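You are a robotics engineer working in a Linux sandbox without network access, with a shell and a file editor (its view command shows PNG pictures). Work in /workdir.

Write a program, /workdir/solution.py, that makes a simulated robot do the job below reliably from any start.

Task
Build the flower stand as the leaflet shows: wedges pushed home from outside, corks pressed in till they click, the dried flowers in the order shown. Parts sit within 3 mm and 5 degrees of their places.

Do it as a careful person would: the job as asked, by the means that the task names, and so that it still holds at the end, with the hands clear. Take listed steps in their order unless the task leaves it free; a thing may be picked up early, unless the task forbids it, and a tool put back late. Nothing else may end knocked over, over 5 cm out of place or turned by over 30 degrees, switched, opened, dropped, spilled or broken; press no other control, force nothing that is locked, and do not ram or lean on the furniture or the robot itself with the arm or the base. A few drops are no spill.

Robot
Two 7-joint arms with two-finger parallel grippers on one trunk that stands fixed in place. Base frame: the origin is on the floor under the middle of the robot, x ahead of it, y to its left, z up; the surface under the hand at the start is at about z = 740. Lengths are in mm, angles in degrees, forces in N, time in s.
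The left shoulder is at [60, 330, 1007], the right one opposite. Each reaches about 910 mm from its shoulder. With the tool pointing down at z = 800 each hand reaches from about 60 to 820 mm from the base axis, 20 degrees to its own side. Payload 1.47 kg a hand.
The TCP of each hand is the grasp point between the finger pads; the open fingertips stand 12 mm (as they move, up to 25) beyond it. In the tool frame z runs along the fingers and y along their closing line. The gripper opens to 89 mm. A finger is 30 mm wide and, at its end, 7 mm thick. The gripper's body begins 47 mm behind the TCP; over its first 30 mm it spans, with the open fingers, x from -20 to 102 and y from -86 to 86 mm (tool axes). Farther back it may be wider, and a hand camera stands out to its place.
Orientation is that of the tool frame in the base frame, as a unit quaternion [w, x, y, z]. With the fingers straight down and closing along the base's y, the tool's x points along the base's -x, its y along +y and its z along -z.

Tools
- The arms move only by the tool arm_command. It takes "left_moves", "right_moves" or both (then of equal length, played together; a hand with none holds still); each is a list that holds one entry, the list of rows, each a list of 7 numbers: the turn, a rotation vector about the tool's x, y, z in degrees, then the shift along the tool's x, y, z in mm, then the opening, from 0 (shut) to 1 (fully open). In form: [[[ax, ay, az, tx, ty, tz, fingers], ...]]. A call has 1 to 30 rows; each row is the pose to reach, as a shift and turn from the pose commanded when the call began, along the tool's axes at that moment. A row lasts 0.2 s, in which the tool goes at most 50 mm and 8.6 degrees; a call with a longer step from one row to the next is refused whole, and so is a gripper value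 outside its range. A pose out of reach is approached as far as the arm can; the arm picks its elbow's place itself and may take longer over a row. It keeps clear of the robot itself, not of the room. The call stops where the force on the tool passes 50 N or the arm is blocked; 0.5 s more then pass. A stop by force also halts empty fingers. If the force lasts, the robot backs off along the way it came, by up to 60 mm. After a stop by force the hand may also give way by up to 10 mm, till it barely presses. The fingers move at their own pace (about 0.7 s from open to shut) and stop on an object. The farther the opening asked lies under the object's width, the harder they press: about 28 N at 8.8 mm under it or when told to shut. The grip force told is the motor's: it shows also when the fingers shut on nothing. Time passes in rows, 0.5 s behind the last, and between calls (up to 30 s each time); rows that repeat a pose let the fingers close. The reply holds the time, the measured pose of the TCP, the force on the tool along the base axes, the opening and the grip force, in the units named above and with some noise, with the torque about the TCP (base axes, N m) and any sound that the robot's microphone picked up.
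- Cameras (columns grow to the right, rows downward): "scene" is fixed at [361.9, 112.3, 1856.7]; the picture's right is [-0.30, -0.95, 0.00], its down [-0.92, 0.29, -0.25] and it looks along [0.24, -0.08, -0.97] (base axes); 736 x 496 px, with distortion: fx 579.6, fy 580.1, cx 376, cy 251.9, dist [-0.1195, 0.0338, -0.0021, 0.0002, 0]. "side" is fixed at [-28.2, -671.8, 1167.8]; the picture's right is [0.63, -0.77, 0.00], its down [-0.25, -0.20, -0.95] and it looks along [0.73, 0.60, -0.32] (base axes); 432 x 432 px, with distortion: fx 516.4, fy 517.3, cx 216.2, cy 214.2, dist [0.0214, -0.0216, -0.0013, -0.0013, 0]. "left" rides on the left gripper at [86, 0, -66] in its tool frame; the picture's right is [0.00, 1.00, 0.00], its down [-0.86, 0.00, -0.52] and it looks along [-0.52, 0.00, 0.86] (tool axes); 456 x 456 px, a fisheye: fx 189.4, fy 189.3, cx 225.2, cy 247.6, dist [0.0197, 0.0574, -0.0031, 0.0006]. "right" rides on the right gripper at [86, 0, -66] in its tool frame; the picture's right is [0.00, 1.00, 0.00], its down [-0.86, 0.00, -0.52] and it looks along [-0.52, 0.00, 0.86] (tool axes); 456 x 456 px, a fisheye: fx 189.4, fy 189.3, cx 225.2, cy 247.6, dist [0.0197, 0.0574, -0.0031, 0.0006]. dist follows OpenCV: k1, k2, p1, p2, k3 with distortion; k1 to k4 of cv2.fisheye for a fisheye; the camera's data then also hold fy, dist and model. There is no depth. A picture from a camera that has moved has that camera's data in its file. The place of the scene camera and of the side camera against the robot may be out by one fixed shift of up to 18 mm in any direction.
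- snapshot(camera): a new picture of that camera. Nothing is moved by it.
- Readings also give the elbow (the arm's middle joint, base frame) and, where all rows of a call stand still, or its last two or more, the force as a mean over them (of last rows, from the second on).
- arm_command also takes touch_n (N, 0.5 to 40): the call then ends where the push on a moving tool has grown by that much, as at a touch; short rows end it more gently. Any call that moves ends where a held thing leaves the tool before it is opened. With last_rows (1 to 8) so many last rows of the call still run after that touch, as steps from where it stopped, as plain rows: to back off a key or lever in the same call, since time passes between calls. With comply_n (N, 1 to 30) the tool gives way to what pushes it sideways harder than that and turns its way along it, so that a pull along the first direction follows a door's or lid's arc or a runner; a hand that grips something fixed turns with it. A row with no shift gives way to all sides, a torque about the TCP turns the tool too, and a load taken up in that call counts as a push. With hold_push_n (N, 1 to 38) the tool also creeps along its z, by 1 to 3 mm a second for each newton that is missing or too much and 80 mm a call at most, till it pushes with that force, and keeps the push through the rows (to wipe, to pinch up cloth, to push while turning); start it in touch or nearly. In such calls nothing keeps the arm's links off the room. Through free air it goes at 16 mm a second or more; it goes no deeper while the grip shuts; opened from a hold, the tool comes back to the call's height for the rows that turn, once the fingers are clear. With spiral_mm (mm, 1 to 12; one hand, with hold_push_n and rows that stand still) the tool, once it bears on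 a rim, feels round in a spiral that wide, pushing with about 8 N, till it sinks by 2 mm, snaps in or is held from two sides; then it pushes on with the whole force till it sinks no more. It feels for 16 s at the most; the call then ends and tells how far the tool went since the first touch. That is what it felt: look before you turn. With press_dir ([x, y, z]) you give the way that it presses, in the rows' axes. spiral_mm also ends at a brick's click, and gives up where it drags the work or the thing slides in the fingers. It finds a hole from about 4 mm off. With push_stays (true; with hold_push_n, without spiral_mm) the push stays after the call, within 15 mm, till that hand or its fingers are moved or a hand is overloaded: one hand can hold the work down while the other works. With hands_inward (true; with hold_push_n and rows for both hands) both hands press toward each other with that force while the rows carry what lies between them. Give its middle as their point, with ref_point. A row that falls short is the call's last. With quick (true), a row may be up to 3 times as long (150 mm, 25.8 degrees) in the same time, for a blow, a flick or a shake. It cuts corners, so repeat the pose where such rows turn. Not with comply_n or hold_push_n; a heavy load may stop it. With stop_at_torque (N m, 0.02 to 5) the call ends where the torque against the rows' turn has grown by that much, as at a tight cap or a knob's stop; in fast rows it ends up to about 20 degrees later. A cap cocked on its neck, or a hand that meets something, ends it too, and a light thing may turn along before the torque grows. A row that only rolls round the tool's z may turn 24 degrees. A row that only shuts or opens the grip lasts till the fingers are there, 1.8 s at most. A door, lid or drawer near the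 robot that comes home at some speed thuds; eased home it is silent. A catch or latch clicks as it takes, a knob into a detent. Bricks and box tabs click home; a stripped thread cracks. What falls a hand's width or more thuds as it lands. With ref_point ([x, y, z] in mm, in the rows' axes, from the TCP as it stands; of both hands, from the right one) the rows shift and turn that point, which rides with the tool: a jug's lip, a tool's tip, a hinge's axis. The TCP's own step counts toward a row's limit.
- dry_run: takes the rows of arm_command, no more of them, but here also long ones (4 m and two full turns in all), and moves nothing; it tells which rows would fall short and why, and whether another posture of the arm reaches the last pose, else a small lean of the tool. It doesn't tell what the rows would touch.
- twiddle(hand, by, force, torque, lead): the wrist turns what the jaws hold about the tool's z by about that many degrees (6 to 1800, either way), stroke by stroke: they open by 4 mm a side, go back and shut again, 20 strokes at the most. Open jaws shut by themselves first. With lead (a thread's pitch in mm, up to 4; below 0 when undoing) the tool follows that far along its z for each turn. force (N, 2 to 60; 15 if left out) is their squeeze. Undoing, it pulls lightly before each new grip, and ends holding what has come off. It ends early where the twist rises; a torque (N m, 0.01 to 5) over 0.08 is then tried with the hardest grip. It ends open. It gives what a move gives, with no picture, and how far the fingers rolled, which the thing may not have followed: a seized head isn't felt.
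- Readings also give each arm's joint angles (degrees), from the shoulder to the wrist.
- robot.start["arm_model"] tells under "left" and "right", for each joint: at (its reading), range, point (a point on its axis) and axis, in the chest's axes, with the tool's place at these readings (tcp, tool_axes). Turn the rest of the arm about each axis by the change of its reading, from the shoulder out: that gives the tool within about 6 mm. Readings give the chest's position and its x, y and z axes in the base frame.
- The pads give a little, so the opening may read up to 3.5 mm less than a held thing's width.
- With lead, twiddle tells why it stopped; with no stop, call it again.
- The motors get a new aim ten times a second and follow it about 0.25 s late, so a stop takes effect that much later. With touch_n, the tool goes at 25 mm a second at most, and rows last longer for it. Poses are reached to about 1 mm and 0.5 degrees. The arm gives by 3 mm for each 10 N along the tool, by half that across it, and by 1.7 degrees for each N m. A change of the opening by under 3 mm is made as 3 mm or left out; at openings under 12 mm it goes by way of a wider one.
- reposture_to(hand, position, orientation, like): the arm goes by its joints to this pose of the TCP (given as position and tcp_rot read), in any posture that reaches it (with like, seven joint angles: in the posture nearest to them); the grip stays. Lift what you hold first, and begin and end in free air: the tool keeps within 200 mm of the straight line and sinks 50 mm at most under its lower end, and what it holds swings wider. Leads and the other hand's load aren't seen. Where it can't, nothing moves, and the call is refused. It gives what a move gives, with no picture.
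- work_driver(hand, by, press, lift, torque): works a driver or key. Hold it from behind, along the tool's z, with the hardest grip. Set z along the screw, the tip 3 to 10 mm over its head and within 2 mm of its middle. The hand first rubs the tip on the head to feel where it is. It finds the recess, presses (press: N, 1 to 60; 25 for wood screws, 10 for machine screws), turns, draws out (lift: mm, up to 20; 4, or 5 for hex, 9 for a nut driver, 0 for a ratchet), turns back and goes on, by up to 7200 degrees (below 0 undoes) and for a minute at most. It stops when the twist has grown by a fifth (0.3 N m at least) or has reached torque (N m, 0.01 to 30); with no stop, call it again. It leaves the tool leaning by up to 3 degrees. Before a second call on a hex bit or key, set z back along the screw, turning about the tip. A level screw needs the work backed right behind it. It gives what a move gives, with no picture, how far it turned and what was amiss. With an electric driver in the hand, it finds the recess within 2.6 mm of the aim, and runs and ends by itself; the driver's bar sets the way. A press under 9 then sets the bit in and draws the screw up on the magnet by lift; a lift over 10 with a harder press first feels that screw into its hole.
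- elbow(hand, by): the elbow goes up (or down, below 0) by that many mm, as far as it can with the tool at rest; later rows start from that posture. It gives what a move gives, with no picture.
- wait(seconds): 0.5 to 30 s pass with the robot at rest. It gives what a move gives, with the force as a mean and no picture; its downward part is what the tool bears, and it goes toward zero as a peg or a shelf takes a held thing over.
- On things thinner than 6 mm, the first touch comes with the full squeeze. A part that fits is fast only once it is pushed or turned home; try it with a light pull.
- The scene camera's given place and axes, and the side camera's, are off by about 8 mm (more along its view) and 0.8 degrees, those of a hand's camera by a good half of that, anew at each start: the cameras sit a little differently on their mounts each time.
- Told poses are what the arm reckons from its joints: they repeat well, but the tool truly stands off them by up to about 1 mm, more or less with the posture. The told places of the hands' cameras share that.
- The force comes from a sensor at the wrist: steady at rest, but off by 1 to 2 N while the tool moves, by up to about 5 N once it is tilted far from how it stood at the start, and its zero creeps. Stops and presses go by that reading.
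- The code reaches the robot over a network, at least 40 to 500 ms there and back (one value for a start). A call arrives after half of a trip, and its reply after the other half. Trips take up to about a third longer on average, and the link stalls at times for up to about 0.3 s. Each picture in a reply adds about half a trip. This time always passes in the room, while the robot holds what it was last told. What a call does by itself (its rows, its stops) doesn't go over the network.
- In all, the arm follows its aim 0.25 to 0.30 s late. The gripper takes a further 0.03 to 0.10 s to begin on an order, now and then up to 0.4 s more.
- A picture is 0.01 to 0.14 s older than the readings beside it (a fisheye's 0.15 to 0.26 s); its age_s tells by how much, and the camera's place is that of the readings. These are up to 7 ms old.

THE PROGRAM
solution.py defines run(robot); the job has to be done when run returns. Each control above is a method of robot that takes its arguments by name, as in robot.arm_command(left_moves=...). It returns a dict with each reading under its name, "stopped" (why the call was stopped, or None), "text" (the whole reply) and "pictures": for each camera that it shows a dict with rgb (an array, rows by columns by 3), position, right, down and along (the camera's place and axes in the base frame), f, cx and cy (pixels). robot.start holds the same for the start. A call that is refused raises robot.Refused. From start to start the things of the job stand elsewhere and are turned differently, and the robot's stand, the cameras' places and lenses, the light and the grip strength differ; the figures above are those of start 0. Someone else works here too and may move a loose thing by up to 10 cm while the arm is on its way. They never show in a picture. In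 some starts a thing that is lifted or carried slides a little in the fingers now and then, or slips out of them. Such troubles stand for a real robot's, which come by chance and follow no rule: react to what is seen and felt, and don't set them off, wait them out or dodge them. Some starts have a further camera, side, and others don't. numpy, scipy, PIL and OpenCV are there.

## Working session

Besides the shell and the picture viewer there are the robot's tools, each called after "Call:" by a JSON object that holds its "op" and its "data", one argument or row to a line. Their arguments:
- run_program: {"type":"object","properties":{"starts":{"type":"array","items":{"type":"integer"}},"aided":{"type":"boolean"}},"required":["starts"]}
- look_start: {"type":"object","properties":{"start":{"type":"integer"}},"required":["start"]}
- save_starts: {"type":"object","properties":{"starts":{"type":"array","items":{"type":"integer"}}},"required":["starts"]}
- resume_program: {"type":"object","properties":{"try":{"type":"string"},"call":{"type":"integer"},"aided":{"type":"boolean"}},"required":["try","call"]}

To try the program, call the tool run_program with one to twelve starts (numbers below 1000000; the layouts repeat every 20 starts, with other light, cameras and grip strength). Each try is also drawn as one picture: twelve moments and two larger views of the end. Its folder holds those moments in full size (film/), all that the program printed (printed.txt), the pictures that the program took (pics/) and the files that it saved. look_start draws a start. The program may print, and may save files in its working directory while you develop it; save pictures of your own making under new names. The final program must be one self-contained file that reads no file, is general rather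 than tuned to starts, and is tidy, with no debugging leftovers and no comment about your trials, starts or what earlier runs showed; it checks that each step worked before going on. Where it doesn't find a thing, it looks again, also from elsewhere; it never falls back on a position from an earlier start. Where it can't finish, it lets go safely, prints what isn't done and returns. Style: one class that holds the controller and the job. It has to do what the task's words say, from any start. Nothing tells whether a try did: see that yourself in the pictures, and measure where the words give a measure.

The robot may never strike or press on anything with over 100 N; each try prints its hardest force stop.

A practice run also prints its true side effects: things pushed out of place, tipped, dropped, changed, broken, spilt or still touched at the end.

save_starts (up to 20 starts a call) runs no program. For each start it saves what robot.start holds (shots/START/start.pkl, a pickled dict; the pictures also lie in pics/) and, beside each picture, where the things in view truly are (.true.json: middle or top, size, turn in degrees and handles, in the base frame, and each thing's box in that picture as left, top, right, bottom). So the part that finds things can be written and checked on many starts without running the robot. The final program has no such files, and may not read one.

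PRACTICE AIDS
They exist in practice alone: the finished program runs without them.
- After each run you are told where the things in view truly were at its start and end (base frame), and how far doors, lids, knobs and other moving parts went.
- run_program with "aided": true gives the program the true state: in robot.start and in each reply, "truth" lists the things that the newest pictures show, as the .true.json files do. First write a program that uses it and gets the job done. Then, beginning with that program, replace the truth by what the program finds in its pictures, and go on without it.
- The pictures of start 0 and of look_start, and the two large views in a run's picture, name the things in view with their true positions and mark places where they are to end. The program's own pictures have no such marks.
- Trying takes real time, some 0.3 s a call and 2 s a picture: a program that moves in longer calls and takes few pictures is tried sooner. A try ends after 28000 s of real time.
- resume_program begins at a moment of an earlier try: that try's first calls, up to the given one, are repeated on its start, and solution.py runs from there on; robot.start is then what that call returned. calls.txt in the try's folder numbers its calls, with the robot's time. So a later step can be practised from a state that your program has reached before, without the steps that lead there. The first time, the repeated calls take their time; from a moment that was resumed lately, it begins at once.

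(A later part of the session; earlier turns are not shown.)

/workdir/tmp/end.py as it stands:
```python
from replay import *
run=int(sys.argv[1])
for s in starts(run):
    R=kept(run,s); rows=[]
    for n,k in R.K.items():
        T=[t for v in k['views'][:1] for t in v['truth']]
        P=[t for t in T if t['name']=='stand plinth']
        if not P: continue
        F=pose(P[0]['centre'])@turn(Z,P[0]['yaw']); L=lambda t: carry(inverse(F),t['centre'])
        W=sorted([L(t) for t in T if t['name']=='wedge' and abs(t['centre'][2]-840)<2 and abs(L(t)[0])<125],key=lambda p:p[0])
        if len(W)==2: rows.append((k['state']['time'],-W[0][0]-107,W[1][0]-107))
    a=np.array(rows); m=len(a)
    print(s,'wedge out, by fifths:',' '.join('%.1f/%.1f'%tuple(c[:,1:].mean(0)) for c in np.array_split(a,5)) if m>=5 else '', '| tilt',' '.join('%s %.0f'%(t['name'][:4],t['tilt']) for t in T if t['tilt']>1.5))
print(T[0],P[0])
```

Call:
{"op": "run_program", "data": {
  "starts": [162,164,165,166,167,169,172,175,176,177,178,179],
  "aided": true
}}

```text
start 162: the program ran to its end; ended at 866 s after 406 calls; force stops 0; side effects: none; picture: runs/020_start162/film.png
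truly, at the start (base frame, mm): stand plinth middle [610.0, -82.0, 751.0], turned -173.0 degrees; slate sign middle [550.0, -320.0, 763.0], turned -90.0 degrees; stepped post middle [547.0, 112.0, 794.0], turned -162.0 degrees; stepped post middle [601.0, 184.0, 802.0], turned 82.0 degrees; dark rail middle [628.0, 370.0, 761.0], turned 0.0 degrees; pale rail middle [628.0, 285.0, 761.0], turned 0.0 degrees; wedge middle [505.0, -387.0, 750.0], turned 53.0 degrees; wedge middle [576.0, -374.0, 758.0], turned -99.0 degrees; glass tube middle [649.0, -241.0, 794.0], turned 57.0 degrees; glass tube middle [685.0, -292.0, 794.0], turned -90.0 degrees; glass tube middle [648.0, -359.0, 794.0], turned 124.0 degrees; glass tube middle [675.0, -455.0, 786.0], turned 91.0 degrees; lavender stem middle [752.0, -346.0, 830.0], turned -90.0 degrees; billy button stem middle [751.0, -234.0, 819.0], turned -90.0 degrees; globe amaranth stem middle [751.0, -402.0, 820.0], turned -90.0 degrees; bunny tail stem middle [752.0, -290.0, 826.0], turned -90.0 degrees
truly, at the end (base frame, mm): stand plinth middle [593.0, -22.0, 751.0], turned -66.0 degrees; slate sign middle [558.0, -37.0, 767.0], turned -66.0 degrees; stepped post middle [651.0, -109.0, 800.0], turned -66.0 degrees; stepped post middle [567.0, 81.0, 800.0], turned 114.0 degrees; dark rail middle [609.0, -15.0, 787.0], turned -66.0 degrees; pale rail middle [609.0, -15.0, 825.0], turned -66.0 degrees; wedge middle [566.0, 83.0, 840.0], turned 114.0 degrees; wedge middle [653.0, -112.0, 840.0], turned -65.0 degrees; glass tube middle [600.0, 5.0, 808.0], turned 65.0 degrees; glass tube middle [583.0, 46.0, 808.0], turned -29.0 degrees; glass tube middle [636.0, -76.0, 808.0], turned 175.0 degrees; glass tube middle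 [618.0, -34.0, 808.0], turned -169.0 degrees; lavender stem middle [583.0, 48.0, 848.0], turned -145.0 degrees; billy button stem middle [601.0, 4.0, 837.0], turned 45.0 degrees; globe amaranth stem middle [618.0, -34.0, 838.0], turned -61.0 degrees; bunny tail stem middle [637.0, -75.0, 844.0], turned -64.0 degrees
The flower stand is built.
t 865.5 setbacks 0

start 164: the program ran to its end; ended at 1102 s after 463 calls; force stops 0; side effects: none; picture: runs/020_start164/film.png
truly, at the start (base frame, mm): stand plinth middle [662.0, 113.0, 751.0], turned 70.0 degrees; slate sign middle [500.0, -170.0, 763.0], turned -90.0 degrees; stepped post middle [567.0, 317.0, 802.0], turned 175.0 degrees; stepped post middle [735.0, 326.0, 794.0], turned 7.0 degrees; dark rail middle [562.0, 481.0, 761.0], turned -2.0 degrees; pale rail middle [559.0, 396.0, 761.0], turned -2.0 degrees; wedge middle [452.0, -179.0, 754.0], turned -11.0 degrees; wedge middle [595.0, -299.0, 756.0], turned 77.0 degrees; glass tube middle [635.0, -86.0, 794.0], turned -90.0 degrees; glass tube middle [635.0, -142.0, 794.0], turned -90.0 degrees; glass tube middle [596.0, -215.0, 794.0], turned -173.0 degrees; glass tube middle [635.0, -254.0, 794.0], turned -90.0 degrees; lavender stem middle [701.0, -197.0, 830.0], turned -90.0 degrees; billy button stem middle [701.0, -85.0, 819.0], turned -90.0 degrees; globe amaranth stem middle [701.0, -253.0, 820.0], turned -90.0 degrees; bunny tail stem middle [701.0, -141.0, 826.0], turned -90.0 degrees
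truly, at the end (base frame, mm): stand plinth middle [519.0, 101.0, 751.0], turned -53.0 degrees; slate sign middle [488.0, 78.0, 767.0], turned -53.0 degrees; stepped post middle [471.0, 195.0, 800.0], turned -53.0 degrees; stepped post middle [596.0, 28.0, 800.0], turned -53.0 degrees; dark rail middle [534.0, 112.0, 787.0], turned -53.0 degrees; pale rail middle [534.0, 112.0, 825.0], turned -53.0 degrees; wedge middle [469.0, 197.0, 840.0], turned 127.0 degrees; wedge middle [598.0, 26.0, 840.0], turned -53.0 degrees; glass tube middle [547.0, 94.0, 808.0], turned 91.0 degrees; glass tube middle [495.0, 165.0, 808.0], turned -28.0 degrees; glass tube middle [521.0, 129.0, 808.0], turned -106.0 degrees; glass tube middle [574.0, 59.0, 808.0], turned -80.0 degrees; lavender stem middle [494.0, 166.0, 848.0], turned -29.0 degrees; billy button stem middle [521.0, 130.0, 837.0], turned -37.0 degrees; globe amaranth stem middle [547.0, 94.0, 838.0], turned 3.0 degrees; bunny tail stem middle [574.0, 59.0, 844.0], turned -46.0 degrees
The flower stand is built.
t 1102.2 setbacks 1

start 165: the program ran to its end; ended at 1580 s after 646 calls; force stops 0; side effects: none; picture: runs/020_start165/film.png
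truly, at the start (base frame, mm): stand plinth middle [567.0, 72.0, 751.0], turned 30.0 degrees; slate sign middle [500.0, -220.0, 763.0], turned -90.0 degrees; stepped post middle [551.0, 257.0, 802.0], turned 118.0 degrees; stepped post middle [667.0, 313.0, 802.0], turned -10.0 degrees; dark rail middle [641.0, 462.0, 761.0], turned 11.0 degrees; pale rail middle [658.0, 379.0, 761.0], turned 11.0 degrees; wedge middle [747.0, -160.0, 750.0], turned 138.0 degrees; wedge middle [591.0, -359.0, 743.0], turned -21.0 degrees; glass tube middle [679.0, -409.0, 753.0], turned 180.0 degrees; glass tube middle [736.0, -408.0, 753.0], turned -176.0 degrees; glass tube middle [729.0, -87.0, 786.0], turned -4.0 degrees; glass tube middle [635.0, -304.0, 794.0], turned -90.0 degrees; lavender stem middle [701.0, -246.0, 830.0], turned -90.0 degrees; billy button stem middle [701.0, -134.0, 819.0], turned -90.0 degrees; globe amaranth stem middle [701.0, -302.0, 820.0], turned -90.0 degrees; bunny tail stem middle [701.0, -190.0, 826.0], turned -90.0 degrees
truly, at the end (base frame, mm): stand plinth middle [542.0, 61.0, 751.0], turned -46.0 degrees; slate sign middle [515.0, 35.0, 767.0], turned -46.0 degrees; stepped post middle [483.0, 149.0, 800.0], turned 134.0 degrees; stepped post middle [627.0, -1.0, 800.0], turned -46.0 degrees; dark rail middle [556.0, 73.0, 787.0], turned -46.0 degrees; pale rail middle [555.0, 73.0, 825.0], turned -46.0 degrees; wedge middle [629.0, -4.0, 840.0], turned -46.0 degrees; wedge middle [481.0, 151.0, 840.0], turned 134.0 degrees; glass tube middle [541.0, 89.0, 808.0], turned 50.0 degrees; glass tube middle [602.0, 26.0, 808.0], turned -17.0 degrees; glass tube middle [510.0, 120.0, 808.0], turned 65.0 degrees; glass tube middle [571.0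, 57.0, 808.0], turned -16.0 degrees; lavender stem middle [511.0, 121.0, 848.0], turned -126.0 degrees; billy button stem middle [541.0, 88.0, 837.0], turned -52.0 degrees; globe amaranth stem middle [572.0, 57.0, 838.0], turned -68.0 degrees; bunny tail stem middle [602.0, 25.0, 844.0], turned -100.0 degrees
The flower stand is built.
t 1579.7 setbacks 1

start 166: the program ran to its end; ended at 1327 s after 559 calls; force stops 0; side effects: none; picture: runs/020_start166/film.png
truly, at the start (base frame, mm): stand plinth middle [643.0, 23.0, 751.0], turned 58.0 degrees; slate sign middle [500.0, -270.0, 763.0], turned -90.0 degrees; stepped post middle [461.0, 222.0, 794.0], turned 103.0 degrees; stepped post middle [649.0, 268.0, 802.0], turned -81.0 degrees; dark rail middle [657.0, 406.0, 761.0], turned -1.0 degrees; pale rail middle [656.0, 321.0, 761.0], turned -1.0 degrees; wedge middle [462.0, -183.0, 756.0], turned 169.0 degrees; wedge middle [667.0, -318.0, 758.0], turned 77.0 degrees; glass tube middle [455.0, -397.0, 786.0], turned -129.0 degrees; glass tube middle [743.0, -237.0, 786.0], turned -166.0 degrees; glass tube middle [473.0, -341.0, 794.0], turned -151.0 degrees; glass tube middle [518.0, -403.0, 786.0], turned -76.0 degrees; lavender stem middle [702.0, -296.0, 830.0], turned -90.0 degrees; billy button stem middle [701.0, -184.0, 819.0], turned -90.0 degrees; globe amaranth stem middle [701.0, -352.0, 820.0], turned -90.0 degrees; bunny tail stem middle [702.0, -240.0, 826.0], turned -90.0 degrees
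truly, at the end (base frame, mm): stand plinth middle [528.0, 17.0, 751.0], turned -65.0 degrees; slate sign middle [494.0, 1.0, 767.0], turned -65.0 degrees; stepped post middle [588.0, -70.0, 800.0], turned -65.0 degrees; stepped post middle [501.0, 119.0, 800.0], turned 115.0 degrees; dark rail middle [545.0, 24.0, 787.0], turned -65.0 degrees; pale rail middle [545.0, 24.0, 825.0], turned -65.0 degrees; wedge middle [500.0, 121.0, 840.0], turned 116.0 degrees; wedge middle [590.0, -73.0, 840.0], turned -65.0 degrees; glass tube middle [573.0, -37.0, 808.0], turned -83.0 degrees; glass tube middle [518.0, 84.0, 808.0], turned -167.0 degrees; glass tube middle [536.0, 43.0, 808.0], turned -107.0 degrees; glass tube middle [555.0, 3.0, 808.0], turned -76.0 degrees; lavender stem middle [517.0, 85.0, 848.0], turned 163.0 degrees; billy button stem middle [537.0, 44.0, 837.0], turned -44.0 degrees; globe amaranth stem middle [554.0, 3.0, 838.0], turned -135.0 degrees; bunny tail stem middle [574.0, -37.0, 844.0], turned 62.0 degrees
The flower stand is built.
t 1327.0 setbacks 1

start 167: the program ran to its end; ended at 1742 s after 664 calls; force stops 0; side effects: none; picture: runs/020_start167/film.png
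truly, at the start (base frame, mm): stand plinth middle [678.0, 122.0, 751.0], turned 38.0 degrees; slate sign middle [493.0, -167.0, 763.0], turned -86.0 degrees; stepped post middle [596.0, 316.0, 802.0], turned 9.0 degrees; stepped post middle [813.0, 334.0, 748.0], turned 14.0 degrees; dark rail middle [608.0, 491.0, 761.0], turned -3.0 degrees; pale rail middle [604.0, 406.0, 761.0], turned -3.0 degrees; wedge middle [516.0, -141.0, 758.0], turned 83.0 degrees; wedge middle [523.0, -286.0, 758.0], turned 81.0 degrees; glass tube middle [598.0, -230.0, 794.0], turned -81.0 degrees; glass tube middle [493.0, 18.0, 753.0], turned -1.0 degrees; glass tube middle [745.0, -220.0, 786.0], turned 142.0 degrees; glass tube middle [461.0, -95.0, 794.0], turned 166.0 degrees; lavender stem middle [696.0, -180.0, 830.0], turned -86.0 degrees; billy button stem middle [688.0, -69.0, 819.0], turned -86.0 degrees; globe amaranth stem middle [699.0, -236.0, 820.0], turned -86.0 degrees; bunny tail stem middle [692.0, -125.0, 826.0], turned -86.0 degrees
truly, at the end (base frame, mm): stand plinth middle [526.0, 139.0, 751.0], turned -52.0 degrees; slate sign middle [496.0, 116.0, 767.0], turned -52.0 degrees; stepped post middle [476.0, 232.0, 800.0], turned -52.0 degrees; stepped post middle [604.0, 69.0, 800.0], turned -52.0 degrees; dark rail middle [540.0, 151.0, 787.0], turned 128.0 degrees; pale rail middle [540.0, 151.0, 825.0], turned 128.0 degrees; wedge middle [607.0, 67.0, 840.0], turned -52.0 degrees; wedge middle [474.0, 235.0, 840.0], turned 128.0 degrees; glass tube middle [527.0, 169.0, 808.0], turned -14.0 degrees; glass tube middle [580.0, 99.0, 808.0], turned -108.0 degrees; glass tube middle [500.0, 203.0, 808.0], turned -88.0 degrees; glass tube middle [554.0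, 134.0, 808.0], turned 150.0 degrees; lavender stem middle [500.0, 203.0, 848.0], turned -43.0 degrees; billy button stem middle [527.0, 168.0, 837.0], turned 22.0 degrees; globe amaranth stem middle [554.0, 134.0, 838.0], turned -5.0 degrees; bunny tail stem middle [580.0, 100.0, 844.0], turned -41.0 degrees
The flower stand is built.
t 1741.8 setbacks 3

start 169: the program ran to its end; ended at 1329 s after 555 calls; force stops 0; side effects: none; picture: runs/020_start169/film.png
truly, at the start (base frame, mm): stand plinth middle [561.0, 39.0, 751.0], turned 108.0 degrees; slate sign middle [500.0, -270.0, 763.0], turned -90.0 degrees; stepped post middle [723.0, 205.0, 794.0], turned 5.0 degrees; stepped post middle [590.0, 218.0, 802.0], turned -93.0 degrees; dark rail middle [555.0, 404.0, 761.0], turned 3.0 degrees; pale rail middle [559.0, 319.0, 761.0], turned 3.0 degrees; wedge middle [673.0, -300.0, 758.0], turned 89.0 degrees; wedge middle [455.0, -391.0, 743.0], turned 109.0 degrees; glass tube middle [482.0, -101.0, 753.0], turned 13.0 degrees; glass tube middle [699.0, -104.0, 753.0], turned -15.0 degrees; glass tube middle [596.0, -178.0, 794.0], turned 92.0 degrees; glass tube middle [659.0, -405.0, 786.0], turned -18.0 degrees; lavender stem middle [701.0, -297.0, 830.0], turned -90.0 degrees; billy button stem middle [701.0, -185.0, 819.0], turned -90.0 degrees; globe amaranth stem middle [701.0, -353.0, 820.0], turned -90.0 degrees; bunny tail stem middle [701.0, -241.0, 826.0], turned -90.0 degrees
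truly, at the end (base frame, mm): stand plinth middle [523.0, 32.0, 751.0], turned -62.0 degrees; slate sign middle [500.0, -270.0, 763.0], turned -90.0 degrees; stepped post middle [588.0, -51.0, 800.0], turned 118.0 degrees; stepped post middle [490.0, 132.0, 800.0], turned 118.0 degrees; dark rail middle [540.0, 40.0, 787.0], turned 118.0 degrees; pale rail middle [539.0, 41.0, 825.0], turned 118.0 degrees; wedge middle [489.0, 135.0, 840.0], turned 118.0 degrees; wedge middle [153.0, -79.0, 49.0], turned 152.0 degrees; glass tube middle [482.0, -101.0, 753.0], turned 13.0 degrees; glass tube middle [699.0, -104.0, 753.0], turned -15.0 degrees; glass tube middle [596.0, -178.0, 794.0], turned 92.0 degrees; glass tube middle [623.0, 62.0, 786.0], turned 21.0 degrees; lavender stem middle [707.0, 168.0, 745.0], turned 82.0 degrees; billy button stem middle [701.0, -185.0, 819.0], turned -90.0 degrees; globe amaranth stem middle [782.0, -350.0, 746.0], turned 149.0 degrees; bunny tail stem middle [629.0, 133.0, 746.0], turned -105.0 degrees
Not done: wedge, tube, cork, lavender, billy button, globe amaranth, bunny tail, sign (wedge not found).
t 1329.3 setbacks 8

start 172: the program ran to its end; ended at 1594 s after 633 calls; force stops 0; side effects: none; picture: runs/020_start172/film.png
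truly, at the start (base frame, mm): stand plinth middle [661.0, -113.0, 751.0], turned 167.0 degrees; slate sign middle [500.0, -370.0, 763.0], turned -90.0 degrees; stepped post middle [626.0, -4.0, 760.0], turned 79.0 degrees; stepped post middle [528.0, 0.0, 748.0], turned 166.0 degrees; dark rail middle [611.0, 287.0, 761.0], turned 3.0 degrees; pale rail middle [614.0, 202.0, 761.0], turned 3.0 degrees; wedge middle [449.0, -356.0, 743.0], turned -55.0 degrees; wedge middle [446.0, -489.0, 743.0], turned 61.0 degrees; glass tube middle [742.0, -362.0, 786.0], turned 166.0 degrees; glass tube middle [752.0, -552.0, 753.0], turned -160.0 degrees; glass tube middle [625.0, -189.0, 763.0], turned 122.0 degrees; glass tube middle [536.0, -504.0, 786.0], turned 41.0 degrees; lavender stem middle [702.0, -396.0, 830.0], turned -90.0 degrees; billy button stem middle [701.0, -284.0, 819.0], turned -90.0 degrees; globe amaranth stem middle [701.0, -452.0, 820.0], turned -90.0 degrees; bunny tail stem middle [702.0, -340.0, 826.0], turned -90.0 degrees
truly, at the end (base frame, mm): stand plinth middle [564.0, -80.0, 751.0], turned -91.0 degrees; slate sign middle [526.0, -79.0, 767.0], turned 90.0 degrees; stepped post middle [581.0, -184.0, 800.0], turned 89.0 degrees; stepped post middle [583.0, 24.0, 800.0], turned 89.0 degrees; dark rail middle [583.0, -80.0, 787.0], turned -91.0 degrees; pale rail middle [583.0, -80.0, 825.0], turned -91.0 degrees; wedge middle [582.0, -187.0, 840.0], turned -91.0 degrees; wedge middle [584.0, 27.0, 840.0], turned 89.0 degrees; glass tube middle [582.0, -145.0, 808.0], turned -102.0 degrees; glass tube middle [584.0, -14.0, 808.0], turned -31.0 degrees; glass tube middle [582.0, -102.0, 808.0], turned 105.0 degrees; glass tube middle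 [583.0, -58.0, 808.0], turned 87.0 degrees; lavender stem middle [584.0, -13.0, 848.0], turned 10.0 degrees; billy button stem middle [583.0, -58.0, 837.0], turned 90.0 degrees; globe amaranth stem middle [582.0, -103.0, 838.0], turned -49.0 degrees; bunny tail stem middle [582.0, -145.0, 844.0], turned -47.0 degrees
The flower stand is built.
t 1594.0 setbacks 0

start 175: the program ran to its end; ended at 1934 s after 738 calls; force stops 0; side effects: none; picture: runs/020_start175/film.png
truly, at the start (base frame, mm): stand plinth middle [625.0, 178.0, 751.0], turned 160.0 degrees; slate sign middle [500.0, -170.0, 763.0], turned -90.0 degrees; stepped post middle [488.0, 341.0, 802.0], turned 167.0 degrees; stepped post middle [714.0, 334.0, 802.0], turned 143.0 degrees; dark rail middle [589.0, 501.0, 761.0], turned 2.0 degrees; pale rail middle [592.0, 417.0, 761.0], turned 2.0 degrees; wedge middle [614.0, -30.0, 743.0], turned 26.0 degrees; wedge middle [460.0, -283.0, 743.0], turned 90.0 degrees; glass tube middle [457.0, -227.0, 786.0], turned -161.0 degrees; glass tube middle [589.0, -353.0, 753.0], turned -4.0 degrees; glass tube middle [457.0, -175.0, 786.0], turned 146.0 degrees; glass tube middle [704.0, -303.0, 786.0], turned -84.0 degrees; lavender stem middle [701.0, -197.0, 830.0], turned -90.0 degrees; billy button stem middle [701.0, -85.0, 819.0], turned -90.0 degrees; globe amaranth stem middle [701.0, -253.0, 820.0], turned -90.0 degrees; bunny tail stem middle [701.0, -141.0, 826.0], turned -90.0 degrees
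truly, at the end (base frame, mm): stand plinth middle [472.0, 121.0, 751.0], turned -87.0 degrees; slate sign middle [505.0, -171.0, 763.0], turned -89.0 degrees; stepped post middle [496.0, 18.0, 800.0], turned -86.0 degrees; stepped post middle [484.0, 226.0, 800.0], turned 94.0 degrees; dark rail middle [490.0, 122.0, 787.0], turned -87.0 degrees; pale rail middle [490.0, 122.0, 825.0], turned -87.0 degrees; wedge middle [484.0, 230.0, 840.0], turned 93.0 degrees; wedge middle [497.0, 14.0, 840.0], turned -86.0 degrees; glass tube middle [487.0, 188.0, 808.0], turned 17.0 degrees; glass tube middle [492.0, 100.0, 808.0], turned 88.0 degrees; glass tube middle [495.0, 56.0, 808.0], turned 44.0 degrees; glass tube middle [490.0, 144.0, 808.0], turned 90.0 degrees; lavender stem middle [488.0, 189.0, 848.0], turned -47.0 degrees; billy button stem middle [704.0, -83.0, 819.0], turned -89.0 degrees; globe amaranth stem middle [706.0, -250.0, 820.0], turned -89.0 degrees; bunny tail stem middle [704.0, -139.0, 826.0], turned -89.0 degrees
Not done: billy button, globe amaranth, bunny tail, sign (debug time limit).
t 1933.7 setbacks 3

start 176: the program ran to its end; ended at 1201 s after 515 calls; force stops 0; side effects: none; picture: runs/020_start176/film.png
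truly, at the start (base frame, mm): stand plinth middle [574.0, -19.0, 751.0], turned -160.0 degrees; slate sign middle [500.0, -270.0, 763.0], turned -90.0 degrees; stepped post middle [594.0, 216.0, 802.0], turned 108.0 degrees; stepped post middle [715.0, 197.0, 802.0], turned 74.0 degrees; dark rail middle [651.0, 384.0, 761.0], turned -15.0 degrees; pale rail middle [630.0, 302.0, 761.0], turned -15.0 degrees; wedge middle [461.0, -198.0, 755.0], turned -144.0 degrees; wedge middle [456.0, -173.0, 747.0], turned -31.0 degrees; glass tube middle [723.0, -402.0, 786.0], turned -152.0 degrees; glass tube middle [550.0, -454.0, 753.0], turned -179.0 degrees; glass tube middle [690.0, -441.0, 753.0], turned -179.0 degrees; glass tube middle [743.0, -317.0, 786.0], turned -169.0 degrees; lavender stem middle [702.0, -297.0, 830.0], turned -90.0 degrees; billy button stem middle [702.0, -185.0, 819.0], turned -90.0 degrees; globe amaranth stem middle [702.0, -353.0, 820.0], turned -90.0 degrees; bunny tail stem middle [702.0, -241.0, 826.0], turned -90.0 degrees
truly, at the end (base frame, mm): stand plinth middle [506.0, 16.0, 751.0], turned -82.0 degrees; slate sign middle [468.0, 11.0, 767.0], turned -82.0 degrees; stepped post middle [539.0, -85.0, 800.0], turned -81.0 degrees; stepped post middle [508.0, 121.0, 800.0], turned 99.0 degrees; dark rail middle [524.0, 19.0, 787.0], turned -81.0 degrees; pale rail middle [524.0, 19.0, 825.0], turned -81.0 degrees; wedge middle [540.0, -87.0, 840.0], turned -81.0 degrees; wedge middle [508.0, 124.0, 840.0], turned 99.0 degrees; glass tube middle [514.0, 84.0, 808.0], turned -123.0 degrees; glass tube middle [520.0, 40.0, 808.0], turned -148.0 degrees; glass tube middle [527.0, -2.0, 808.0], turned -45.0 degrees; glass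 tube middle [534.0, -46.0, 808.0], turned -75.0 degrees; lavender stem middle [514.0, 85.0, 848.0], turned 62.0 degrees; billy button stem middle [520.0, 40.0, 837.0], turned -53.0 degrees; globe amaranth stem middle [527.0, -3.0, 838.0], turned -23.0 degrees; bunny tail stem middle [534.0, -47.0, 844.0], turned -26.0 degrees
The flower stand is built.
t 1201.1 setbacks 0

start 177: the program ran to its end; ended at 1123 s after 504 calls; force stops 0; side effects: none; picture: runs/020_start177/film.png
truly, at the start (base frame, mm): stand plinth middle [651.0, 73.0, 751.0], turned 17.0 degrees; slate sign middle [550.0, -220.0, 763.0], turned -90.0 degrees; stepped post middle [857.0, 255.0, 748.0], turned -1.0 degrees; stepped post middle [670.0, 261.0, 802.0], turned 159.0 degrees; dark rail middle [650.0, 425.0, 761.0], turned 0.0 degrees; pale rail middle [650.0, 340.0, 761.0], turned 0.0 degrees; wedge middle [706.0, -91.0, 750.0], turned 175.0 degrees; wedge middle [574.0, -237.0, 758.0], turned -94.0 degrees; glass tube middle [601.0, -88.0, 786.0], turned 131.0 degrees; glass tube middle [540.0, -85.0, 786.0], turned -165.0 degrees; glass tube middle [791.0, -344.0, 786.0], turned -93.0 degrees; glass tube middle [667.0, -397.0, 752.0], turned -4.0 degrees; lavender stem middle [752.0, -246.0, 830.0], turned -90.0 degrees; billy button stem middle [751.0, -134.0, 819.0], turned -90.0 degrees; globe amaranth stem middle [751.0, -302.0, 820.0], turned -90.0 degrees; bunny tail stem middle [751.0, -190.0, 826.0], turned -90.0 degrees
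truly, at the end (base frame, mm): stand plinth middle [571.0, 58.0, 751.0], turned -57.0 degrees; slate sign middle [540.0, 38.0, 767.0], turned -58.0 degrees; stepped post middle [643.0, -19.0, 800.0], turned -57.0 degrees; stepped post middle [531.0, 156.0, 800.0], turned 123.0 degrees; dark rail middle [587.0, 68.0, 787.0], turned -57.0 degrees; pale rail middle [587.0, 68.0, 825.0], turned -57.0 degrees; wedge middle [529.0, 158.0, 840.0], turned 123.0 degrees; wedge middle [645.0, -22.0, 840.0], turned -57.0 degrees; glass tube middle [551.0, 124.0, 808.0], turned 155.0 degrees; glass tube middle [575.0, 87.0, 808.0], turned -143.0 degrees; glass tube middle [623.0, 13.0, 808.0], turned 142.0 degrees; glass tube middle [599.0, 50.0, 808.0], turned -131.0 degrees; lavender stem middle [552.0, 125.0, 848.0], turned -83.0 degrees; billy button stem middle [574.0, 88.0, 837.0], turned -33.0 degrees; globe amaranth stem middle [598.0, 51.0, 838.0], turned -60.0 degrees; bunny tail stem middle [624.0, 14.0, 844.0], turned -63.0 degrees
The flower stand is built.
t 1122.7 setbacks 2

start 178: the program ran to its end; ended at 1134 s after 503 calls; force stops 0; side effects: none; picture: runs/020_start178/film.png
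truly, at the start (base frame, mm): stand plinth middle [712.0, 25.0, 751.0], turned 115.0 degrees; slate sign middle [500.0, -270.0, 763.0], turned -90.0 degrees; stepped post middle [462.0, 223.0, 802.0], turned 81.0 degrees; stepped post middle [811.0, 228.0, 758.0], turned -86.0 degrees; dark rail middle [578.0, 395.0, 761.0], turned -1.0 degrees; pale rail middle [576.0, 310.0, 761.0], turned -1.0 degrees; wedge middle [494.0, -132.0, 754.0], turned -79.0 degrees; wedge middle [454.0, -325.0, 754.0], turned 21.0 degrees; glass tube middle [598.0, -198.0, 794.0], turned -127.0 degrees; glass tube middle [522.0, -190.0, 794.0], turned -64.0 degrees; glass tube middle [635.0, -298.0, 794.0], turned -90.0 degrees; glass tube middle [497.0, -453.0, 753.0], turned 0.0 degrees; lavender stem middle [701.0, -297.0, 830.0], turned -90.0 degrees; billy button stem middle [701.0, -185.0, 819.0], turned -90.0 degrees; globe amaranth stem middle [701.0, -353.0, 820.0], turned -90.0 degrees; bunny tail stem middle [701.0, -241.0, 826.0], turned -90.0 degrees
truly, at the end (base frame, mm): stand plinth middle [554.0, 23.0, 751.0], turned -51.0 degrees; slate sign middle [524.0, -1.0, 767.0], turned -51.0 degrees; stepped post middle [634.0, -46.0, 800.0], turned 129.0 degrees; stepped post middle [502.0, 114.0, 800.0], turned 129.0 degrees; dark rail middle [568.0, 34.0, 787.0], turned -50.0 degrees; pale rail middle [568.0, 34.0, 825.0], turned -50.0 degrees; wedge middle [636.0, -48.0, 840.0], turned -51.0 degrees; wedge middle [500.0, 117.0, 840.0], turned 129.0 degrees; glass tube middle [581.0, 18.0, 808.0], turned -103.0 degrees; glass tube middle [554.0, 51.0, 808.0], turned -37.0 degrees; glass tube middle [525.0, 86.0, 808.0], turned -6.0 degrees; glass tube middle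 [611.0, -16.0, 808.0], turned 129.0 degrees; lavender stem middle [525.0, 85.0, 848.0], turned -57.0 degrees; billy button stem middle [554.0, 50.0, 837.0], turned -2.0 degrees; globe amaranth stem middle [581.0, 17.0, 838.0], turned -78.0 degrees; bunny tail stem middle [611.0, -16.0, 844.0], turned -58.0 degrees
The flower stand is built.
t 1133.9 setbacks 1

start 179: the program ran to its end; ended at 1033 s after 476 calls; force stops 0; side effects: none; picture: runs/020_start179/film.png
truly, at the start (base frame, mm): stand plinth middle [656.0, 95.0, 751.0], turned 166.0 degrees; slate sign middle [500.0, -170.0, 763.0], turned -90.0 degrees; stepped post middle [622.0, 293.0, 802.0], turned 21.0 degrees; stepped post middle [732.0, 258.0, 802.0], turned -176.0 degrees; dark rail middle [643.0, 434.0, 761.0], turned -12.0 degrees; pale rail middle [625.0, 351.0, 761.0], turned -12.0 degrees; wedge middle [451.0, -166.0, 743.0], turned -69.0 degrees; wedge middle [497.0, -218.0, 758.0], turned 167.0 degrees; glass tube middle [595.0, -282.0, 794.0], turned 140.0 degrees; glass tube middle [635.0, -142.0, 794.0], turned -90.0 degrees; glass tube middle [635.0, -198.0, 794.0], turned -90.0 degrees; glass tube middle [744.0, -292.0, 786.0], turned 172.0 degrees; lavender stem middle [702.0, -196.0, 830.0], turned -90.0 degrees; billy button stem middle [701.0, -84.0, 819.0], turned -90.0 degrees; globe amaranth stem middle [701.0, -252.0, 820.0], turned -90.0 degrees; bunny tail stem middle [701.0, -140.0, 826.0], turned -90.0 degrees
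truly, at the end (base frame, mm): stand plinth middle [554.0, 112.0, 751.0], turned 138.0 degrees; slate sign middle [580.0, 140.0, 767.0], turned 138.0 degrees; stepped post middle [465.0, 168.0, 800.0], turned -41.0 degrees; stepped post middle [620.0, 30.0, 800.0], turned 139.0 degrees; dark rail middle [543.0, 99.0, 787.0], turned -41.0 degrees; pale rail middle [543.0, 99.0, 825.0], turned -41.0 degrees; wedge middle [623.0, 28.0, 840.0], turned -41.0 degrees; wedge middle [462.0, 170.0, 840.0], turned 139.0 degrees; glass tube middle [560.0, 84.0, 808.0], turned 129.0 degrees; glass tube middle [527.0, 112.0, 808.0], turned -67.0 degrees; glass tube middle [592.0, 56.0, 808.0], turned -81.0 degrees; glass tube middle [494.0, 142.0, 808.0], turned -143.0 degrees; lavender stem middle [592.0, 55.0, 848.0], turned 149.0 degrees; billy button stem middle [560.0, 84.0, 837.0], turned -128.0 degrees; globe amaranth stem middle [526.0, 112.0, 838.0], turned 169.0 degrees; bunny tail stem middle [495.0, 142.0, 844.0], turned -86.0 degrees
The flower stand is built.
t 1032.5 setbacks 0
```

```bash
cd /workdir; grep SETBACK runs/020_start*/log.txt | cut -c1-220; ./py tmp/end.py 020 2>&1 | cut -c1-250 | tail -30
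```

```text
runs/020_start164/log.txt: 718.2 SETBACK the fingers did not get the cork
runs/020_start165/log.txt:1002.3 SETBACK the cork slipped out of the fingers
runs/020_start166/log.txt: 328.9 SETBACK the globe amaranth is not where it was
runs/020_start167/log.txt: 151.6 SETBACK the post slipped out of the fingers
runs/020_start167/log.txt: 248.5 SETBACK the fingers did not get the post
runs/020_start167/log.txt: 693.2 SETBACK the wedge is not in its seat
runs/020_start169/log.txt: 156.8 SETBACK the dark rail slipped out of the fingers
runs/020_start169/log.txt: 310.3 SETBACK the wedge slipped out of the fingers
runs/020_start169/log.txt:1071.3 SETBACK the fingers did not get the wedge
runs/020_start169/log.txt:1106.8 SETBACK the wedge is not where it was
runs/020_start169/log.txt:1174.0 SETBACK the fingers did not get the wedge
runs/020_start169/log.txt:1221.7 SETBACK the fingers did not get the wedge
runs/020_start169/log.txt:1276.5 SETBACK no camera gets a view
runs/020_start169/log.txt:1319.2 SETBACK wedge not found
runs/020_start175/log.txt: 525.3 SETBACK no way was found to move the wedge
runs/020_start175/log.txt:1468.6 SETBACK the cork does not go in
runs/020_start175/log.txt:1926.2 SETBACK debug time limit
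runs/020_start177/log.txt:  84.0 SETBACK the post slipped out of the fingers
runs/020_start177/log.txt: 488.8 SETBACK the tube is not where it was
runs/020_start178/log.txt: 472.7 SETBACK the tube slipped out of the fingers
162 wedge out, by fifths: 1.9/0.1 0.8/0.0 1.3/0.2 2.1/-0.7 1.4/-0.7 | tilt bill 5 glob 5 bunn 3
164 wedge out, by fifths: 1.1/1.3 0.6/0.8 0.7/0.5 0.6/0.2 0.4/0.3 | tilt bill 3 glob 6 bunn 6
165 wedge out, by fifths: -0.2/3.0 -0.2/0.6 -0.1/1.3 1.1/0.9 1.3/0.5 | tilt lave 3 bill 4 glob 4
166 wedge out, by fifths: 0.5/2.7 0.2/1.3 -0.1/1.3 0.4/0.8 0.1/0.7 | tilt lave 4 bill 2 glob 3
167 wedge out, by fifths: 1.8/0.9 0.2/0.7 0.2/2.2 1.3/1.8 1.3/1.3 | tilt lave 5 bill 5 glob 5 bunn 5
169 wedge out, by fifths:  | tilt wedg 90 glas 90 glas 90 lave 88 bill 2 glob 86 bunn 87
172 wedge out, by fifths: 1.4/1.1 0.7/0.7 1.0/0.7 1.3/0.7 1.1/0.4 | tilt bill 6 glob 5 bunn 5
175 wedge out, by fifths: 1.5/-0.4 0.2/0.2 0.6/0.1 1.2/0.9 1.2/0.6 | tilt slat 9 bill 2 glob 2 bunn 2
176 wedge out, by fifths: 0.9/0.4 0.1/0.1 0.5/0.8 -0.0/1.6 0.3/1.2 | tilt lave 2 bill 5 glob 5 bunn 3
177 wedge out, by fifths: 0.1/1.2 -0.0/0.1 -0.2/0.6 -0.0/0.5 -0.3/0.4 | tilt lave 2 glob 2 bunn 4
178 wedge out, by fifths: -0.8/2.3 -0.2/0.2 0.4/2.4 1.4/2.4 1.3/1.8 | tilt lave 3 bill 5 glob 6 bunn 6
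179 wedge out, by fifths: 1.9/1.3 1.1/0.6 0.6/0.7 0.6/0.7 0.7/0.6 | tilt lave 3 bill 6 glob 5 bunn 3
{'name': 'stand plinth', 'centre': [554.0, 112.0, 751.0], 'size': [244.0, 100.0, 22.0], 'yaw': 138.0, 'tilt': 0, 'foot_top_z': [740.0, 762.0]} {'name': 'stand plinth', 'centre': [554.0, 112.0, 751.0], 'size': [244.0, 100.0, 22.0], 'yaw': 138.0, 'tilt
```

View /workdir/runs/020_start169/film.png

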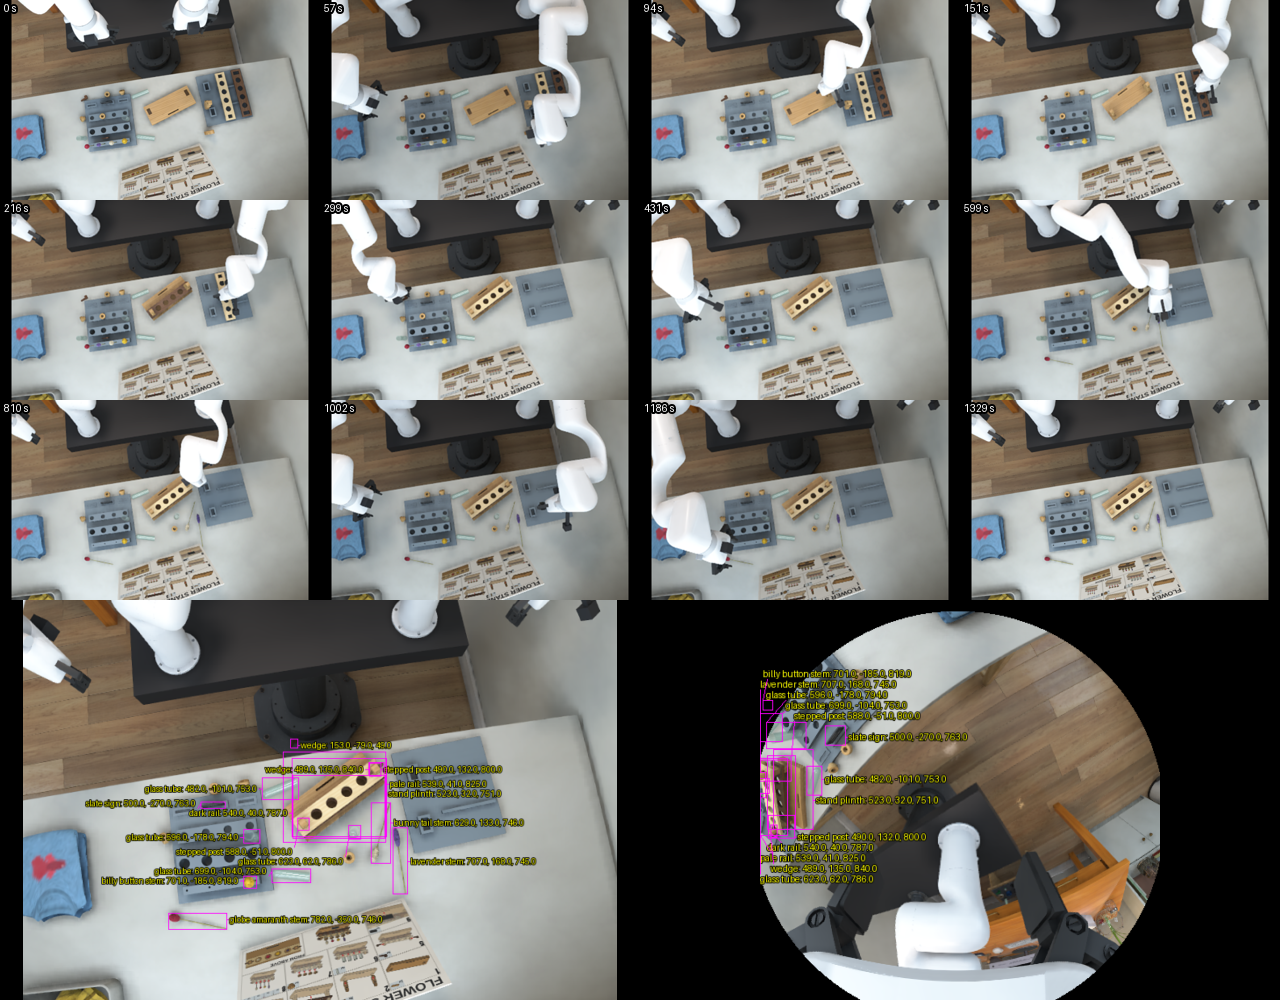

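```bash
cd /workdir; W=240 ./lg.py 020 169 285 400 j | head -70
```

```text
291 #146 r r1 [635.1 -332.5 936.5] l25 J [25 13 -32 114 38 42 109] w 45.9
293 #147 r repost [447.7 -393.3 926.1] l0 J [-10 -12 0 137 0 55 153] w 45.9
295 #148 r r5 [448.1 -392.9 825.9] l0 J [-10 -1 1 144 0 37 153] w 45.9
#149Lr  k24 confirm wedge edges 0.71 fill 0.71 moved 0.9
 confirm wedge (455.5 -390.6 744.1) y108 t90 ERR[0.5 0.4 1.1 y0 t0]
298 #150 r r12 t3 [448. -393. 766.4] l0 J [-10 9 0 145 -1 26 153] w 45.9
299 #151 r r3 t2 [447.6 -393. 764.] l0 J [-10 10 0 145 -1 25 153] w 45.9
301 #152 r r1 [447.5 -392.9 764.5] l0 J [-9 9 0 145 -1 25 153] w 38.1
302 #153 r r3 [447.5 -392.9 769.2] l0 J [-9 9 0 145 -1 26 153] w 38.1
 lifted [-0.5 -0.2 0.3] [0.03 -0.08 0.] twist 0.00
304 #154 r r5 [447.8 -392.8 809.] l0 J [-9 2 0 144 0 34 153] w 38.1
305 #155 r r4 [448. -393. 884.4] l0 J [-9 -8 0 140 0 48 153] w 38.1
307 #156 r repost [438.2 -256.6 848.3] l41 J [38 5 -8 137 -45 61 152] w 38.1
309 #157 r repost [428. -20.3 903.7] l79 J [86 17 -18 134 -86 74 150] F [-1.7, 0.7, 0.0] w 0.0 stopped (right hand): the held thing left the tool; the commanded pose is now the measured one thud
310 SETBACK the wedge slipped out of the fingers
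312 #158 r r1 [429.2 -21.7 904.6] l79 J [86 17 -18 134 -86 74 150] w 0.0
314 #159 r repost [460.1 -288.7 962.7] l58 J [57 -4 -22 135 -58 80 102] w 0.0
315 #160 r repost [356. -436.2 1011.] l31 J [7 -25 -5 136 -30 84 54] w 0.0
317 #161 r repost [259.5 -459.8 1080.3] l0 J [-33 -47 0 136 0 91 2] w 0.0
323 #162 l r24 [449.7 -46.7 824.3] l0 J [25 25 20 110 -12 47 152] w 88.5
#163Ll 328 #164 l r24 [431.5 -14.5 825.2] l0 J [0 25 45 118 -25 46 20] w 88.5
#165Ll 330 #166 l r1 [431.1 -14.2 850.4] l0 J [-2 22 47 118 -22 49 18] w 88.5
332 #167 l repost [444.1 -30.9 853.2] l25 J [57 25 -5 104 -24 63 -55] w 88.5
333 #168 l r1 [444.4 -32.5 829.2] l25 J [57 28 -5 104 -24 60 -54] w 88.5
#169Ll  k25 search wedge 3 1 [571.5 -76.5 865.2] fill -1.15 edges 0.00 False
 search wedge 2 1 [575.8 -22.8 857.6] fill -0.36 edges 0.00 False
 inspect wedge LOST
 way out wedge 2920 [inf inf inf 15.8 15.8 12.4 15.5 16. 13. 15.4 16. 15.4] ['lavender', 'globe amaranth', 'bunny tail', 'tube', 'cork']
 way out cork 846 [1.] []
 PLAN cork right seat None cost 17.7 grasp 4 [565. -299. 760.] park [680. 44. 750.]
367 #170 r r16 [551.1 -300.6 847.7] l15 J [-10 7 13 136 3 23 -13] w 38.1
#171Lr  k26 confirm cork edges 0.66 fill 0.81 moved 0.1
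 confirm cork (565.5 -298.7 760.5) y-167 t0L
370 #172 r r13 t3 [566.9 -298.6 790.7] l15 J [-8 18 11 134 -2 14 -9] w 38.1
371 #173 r r1 [567.1 -298.5 789.9] l15 J [-8 18 11 134 -2 14 -9] w 27.9
372 #174 r r3 [567.1 -298.5 795.6] l15 J [-8 17 11 134 -1 15 -10] w 27.9
 lifted [-0.1 0.4 -0.3] [-0.05 -0.03 -0.01] twist 0.02
374 #175 r r5 [566.7 -298.5 835.] l15 J [-9 11 12 133 1 21 -11] w 27.9
378 #176 l r18 [479.9 266.8 985.3] l14 J [37 -5 -21 119 -15 73 -29] w 88.5
383 #177 l r18 [260. 458.5 1080.7] l0 J [5 -53 -21 136 -17 95 26] w 88.5
388 #178 r r21 [682. 45.1 805.8] l15 J [20 52 16 72 -17 42 8] w 27.9
390 #179 r r7 t3 [681.7 44.5 780.7] l15 J [21 55 15 72 -18 40 8] w 27.9 TOUCH7
392 #180 r r7 [668.4 37.2 838.5] l15 J [20 46 16 78 -16 44 8] w 38.1
398 #181 r r26 [677. 27.8 832.] l25 J [22 47 4 76 25 44 109] w 88.8
#182Lr 
```

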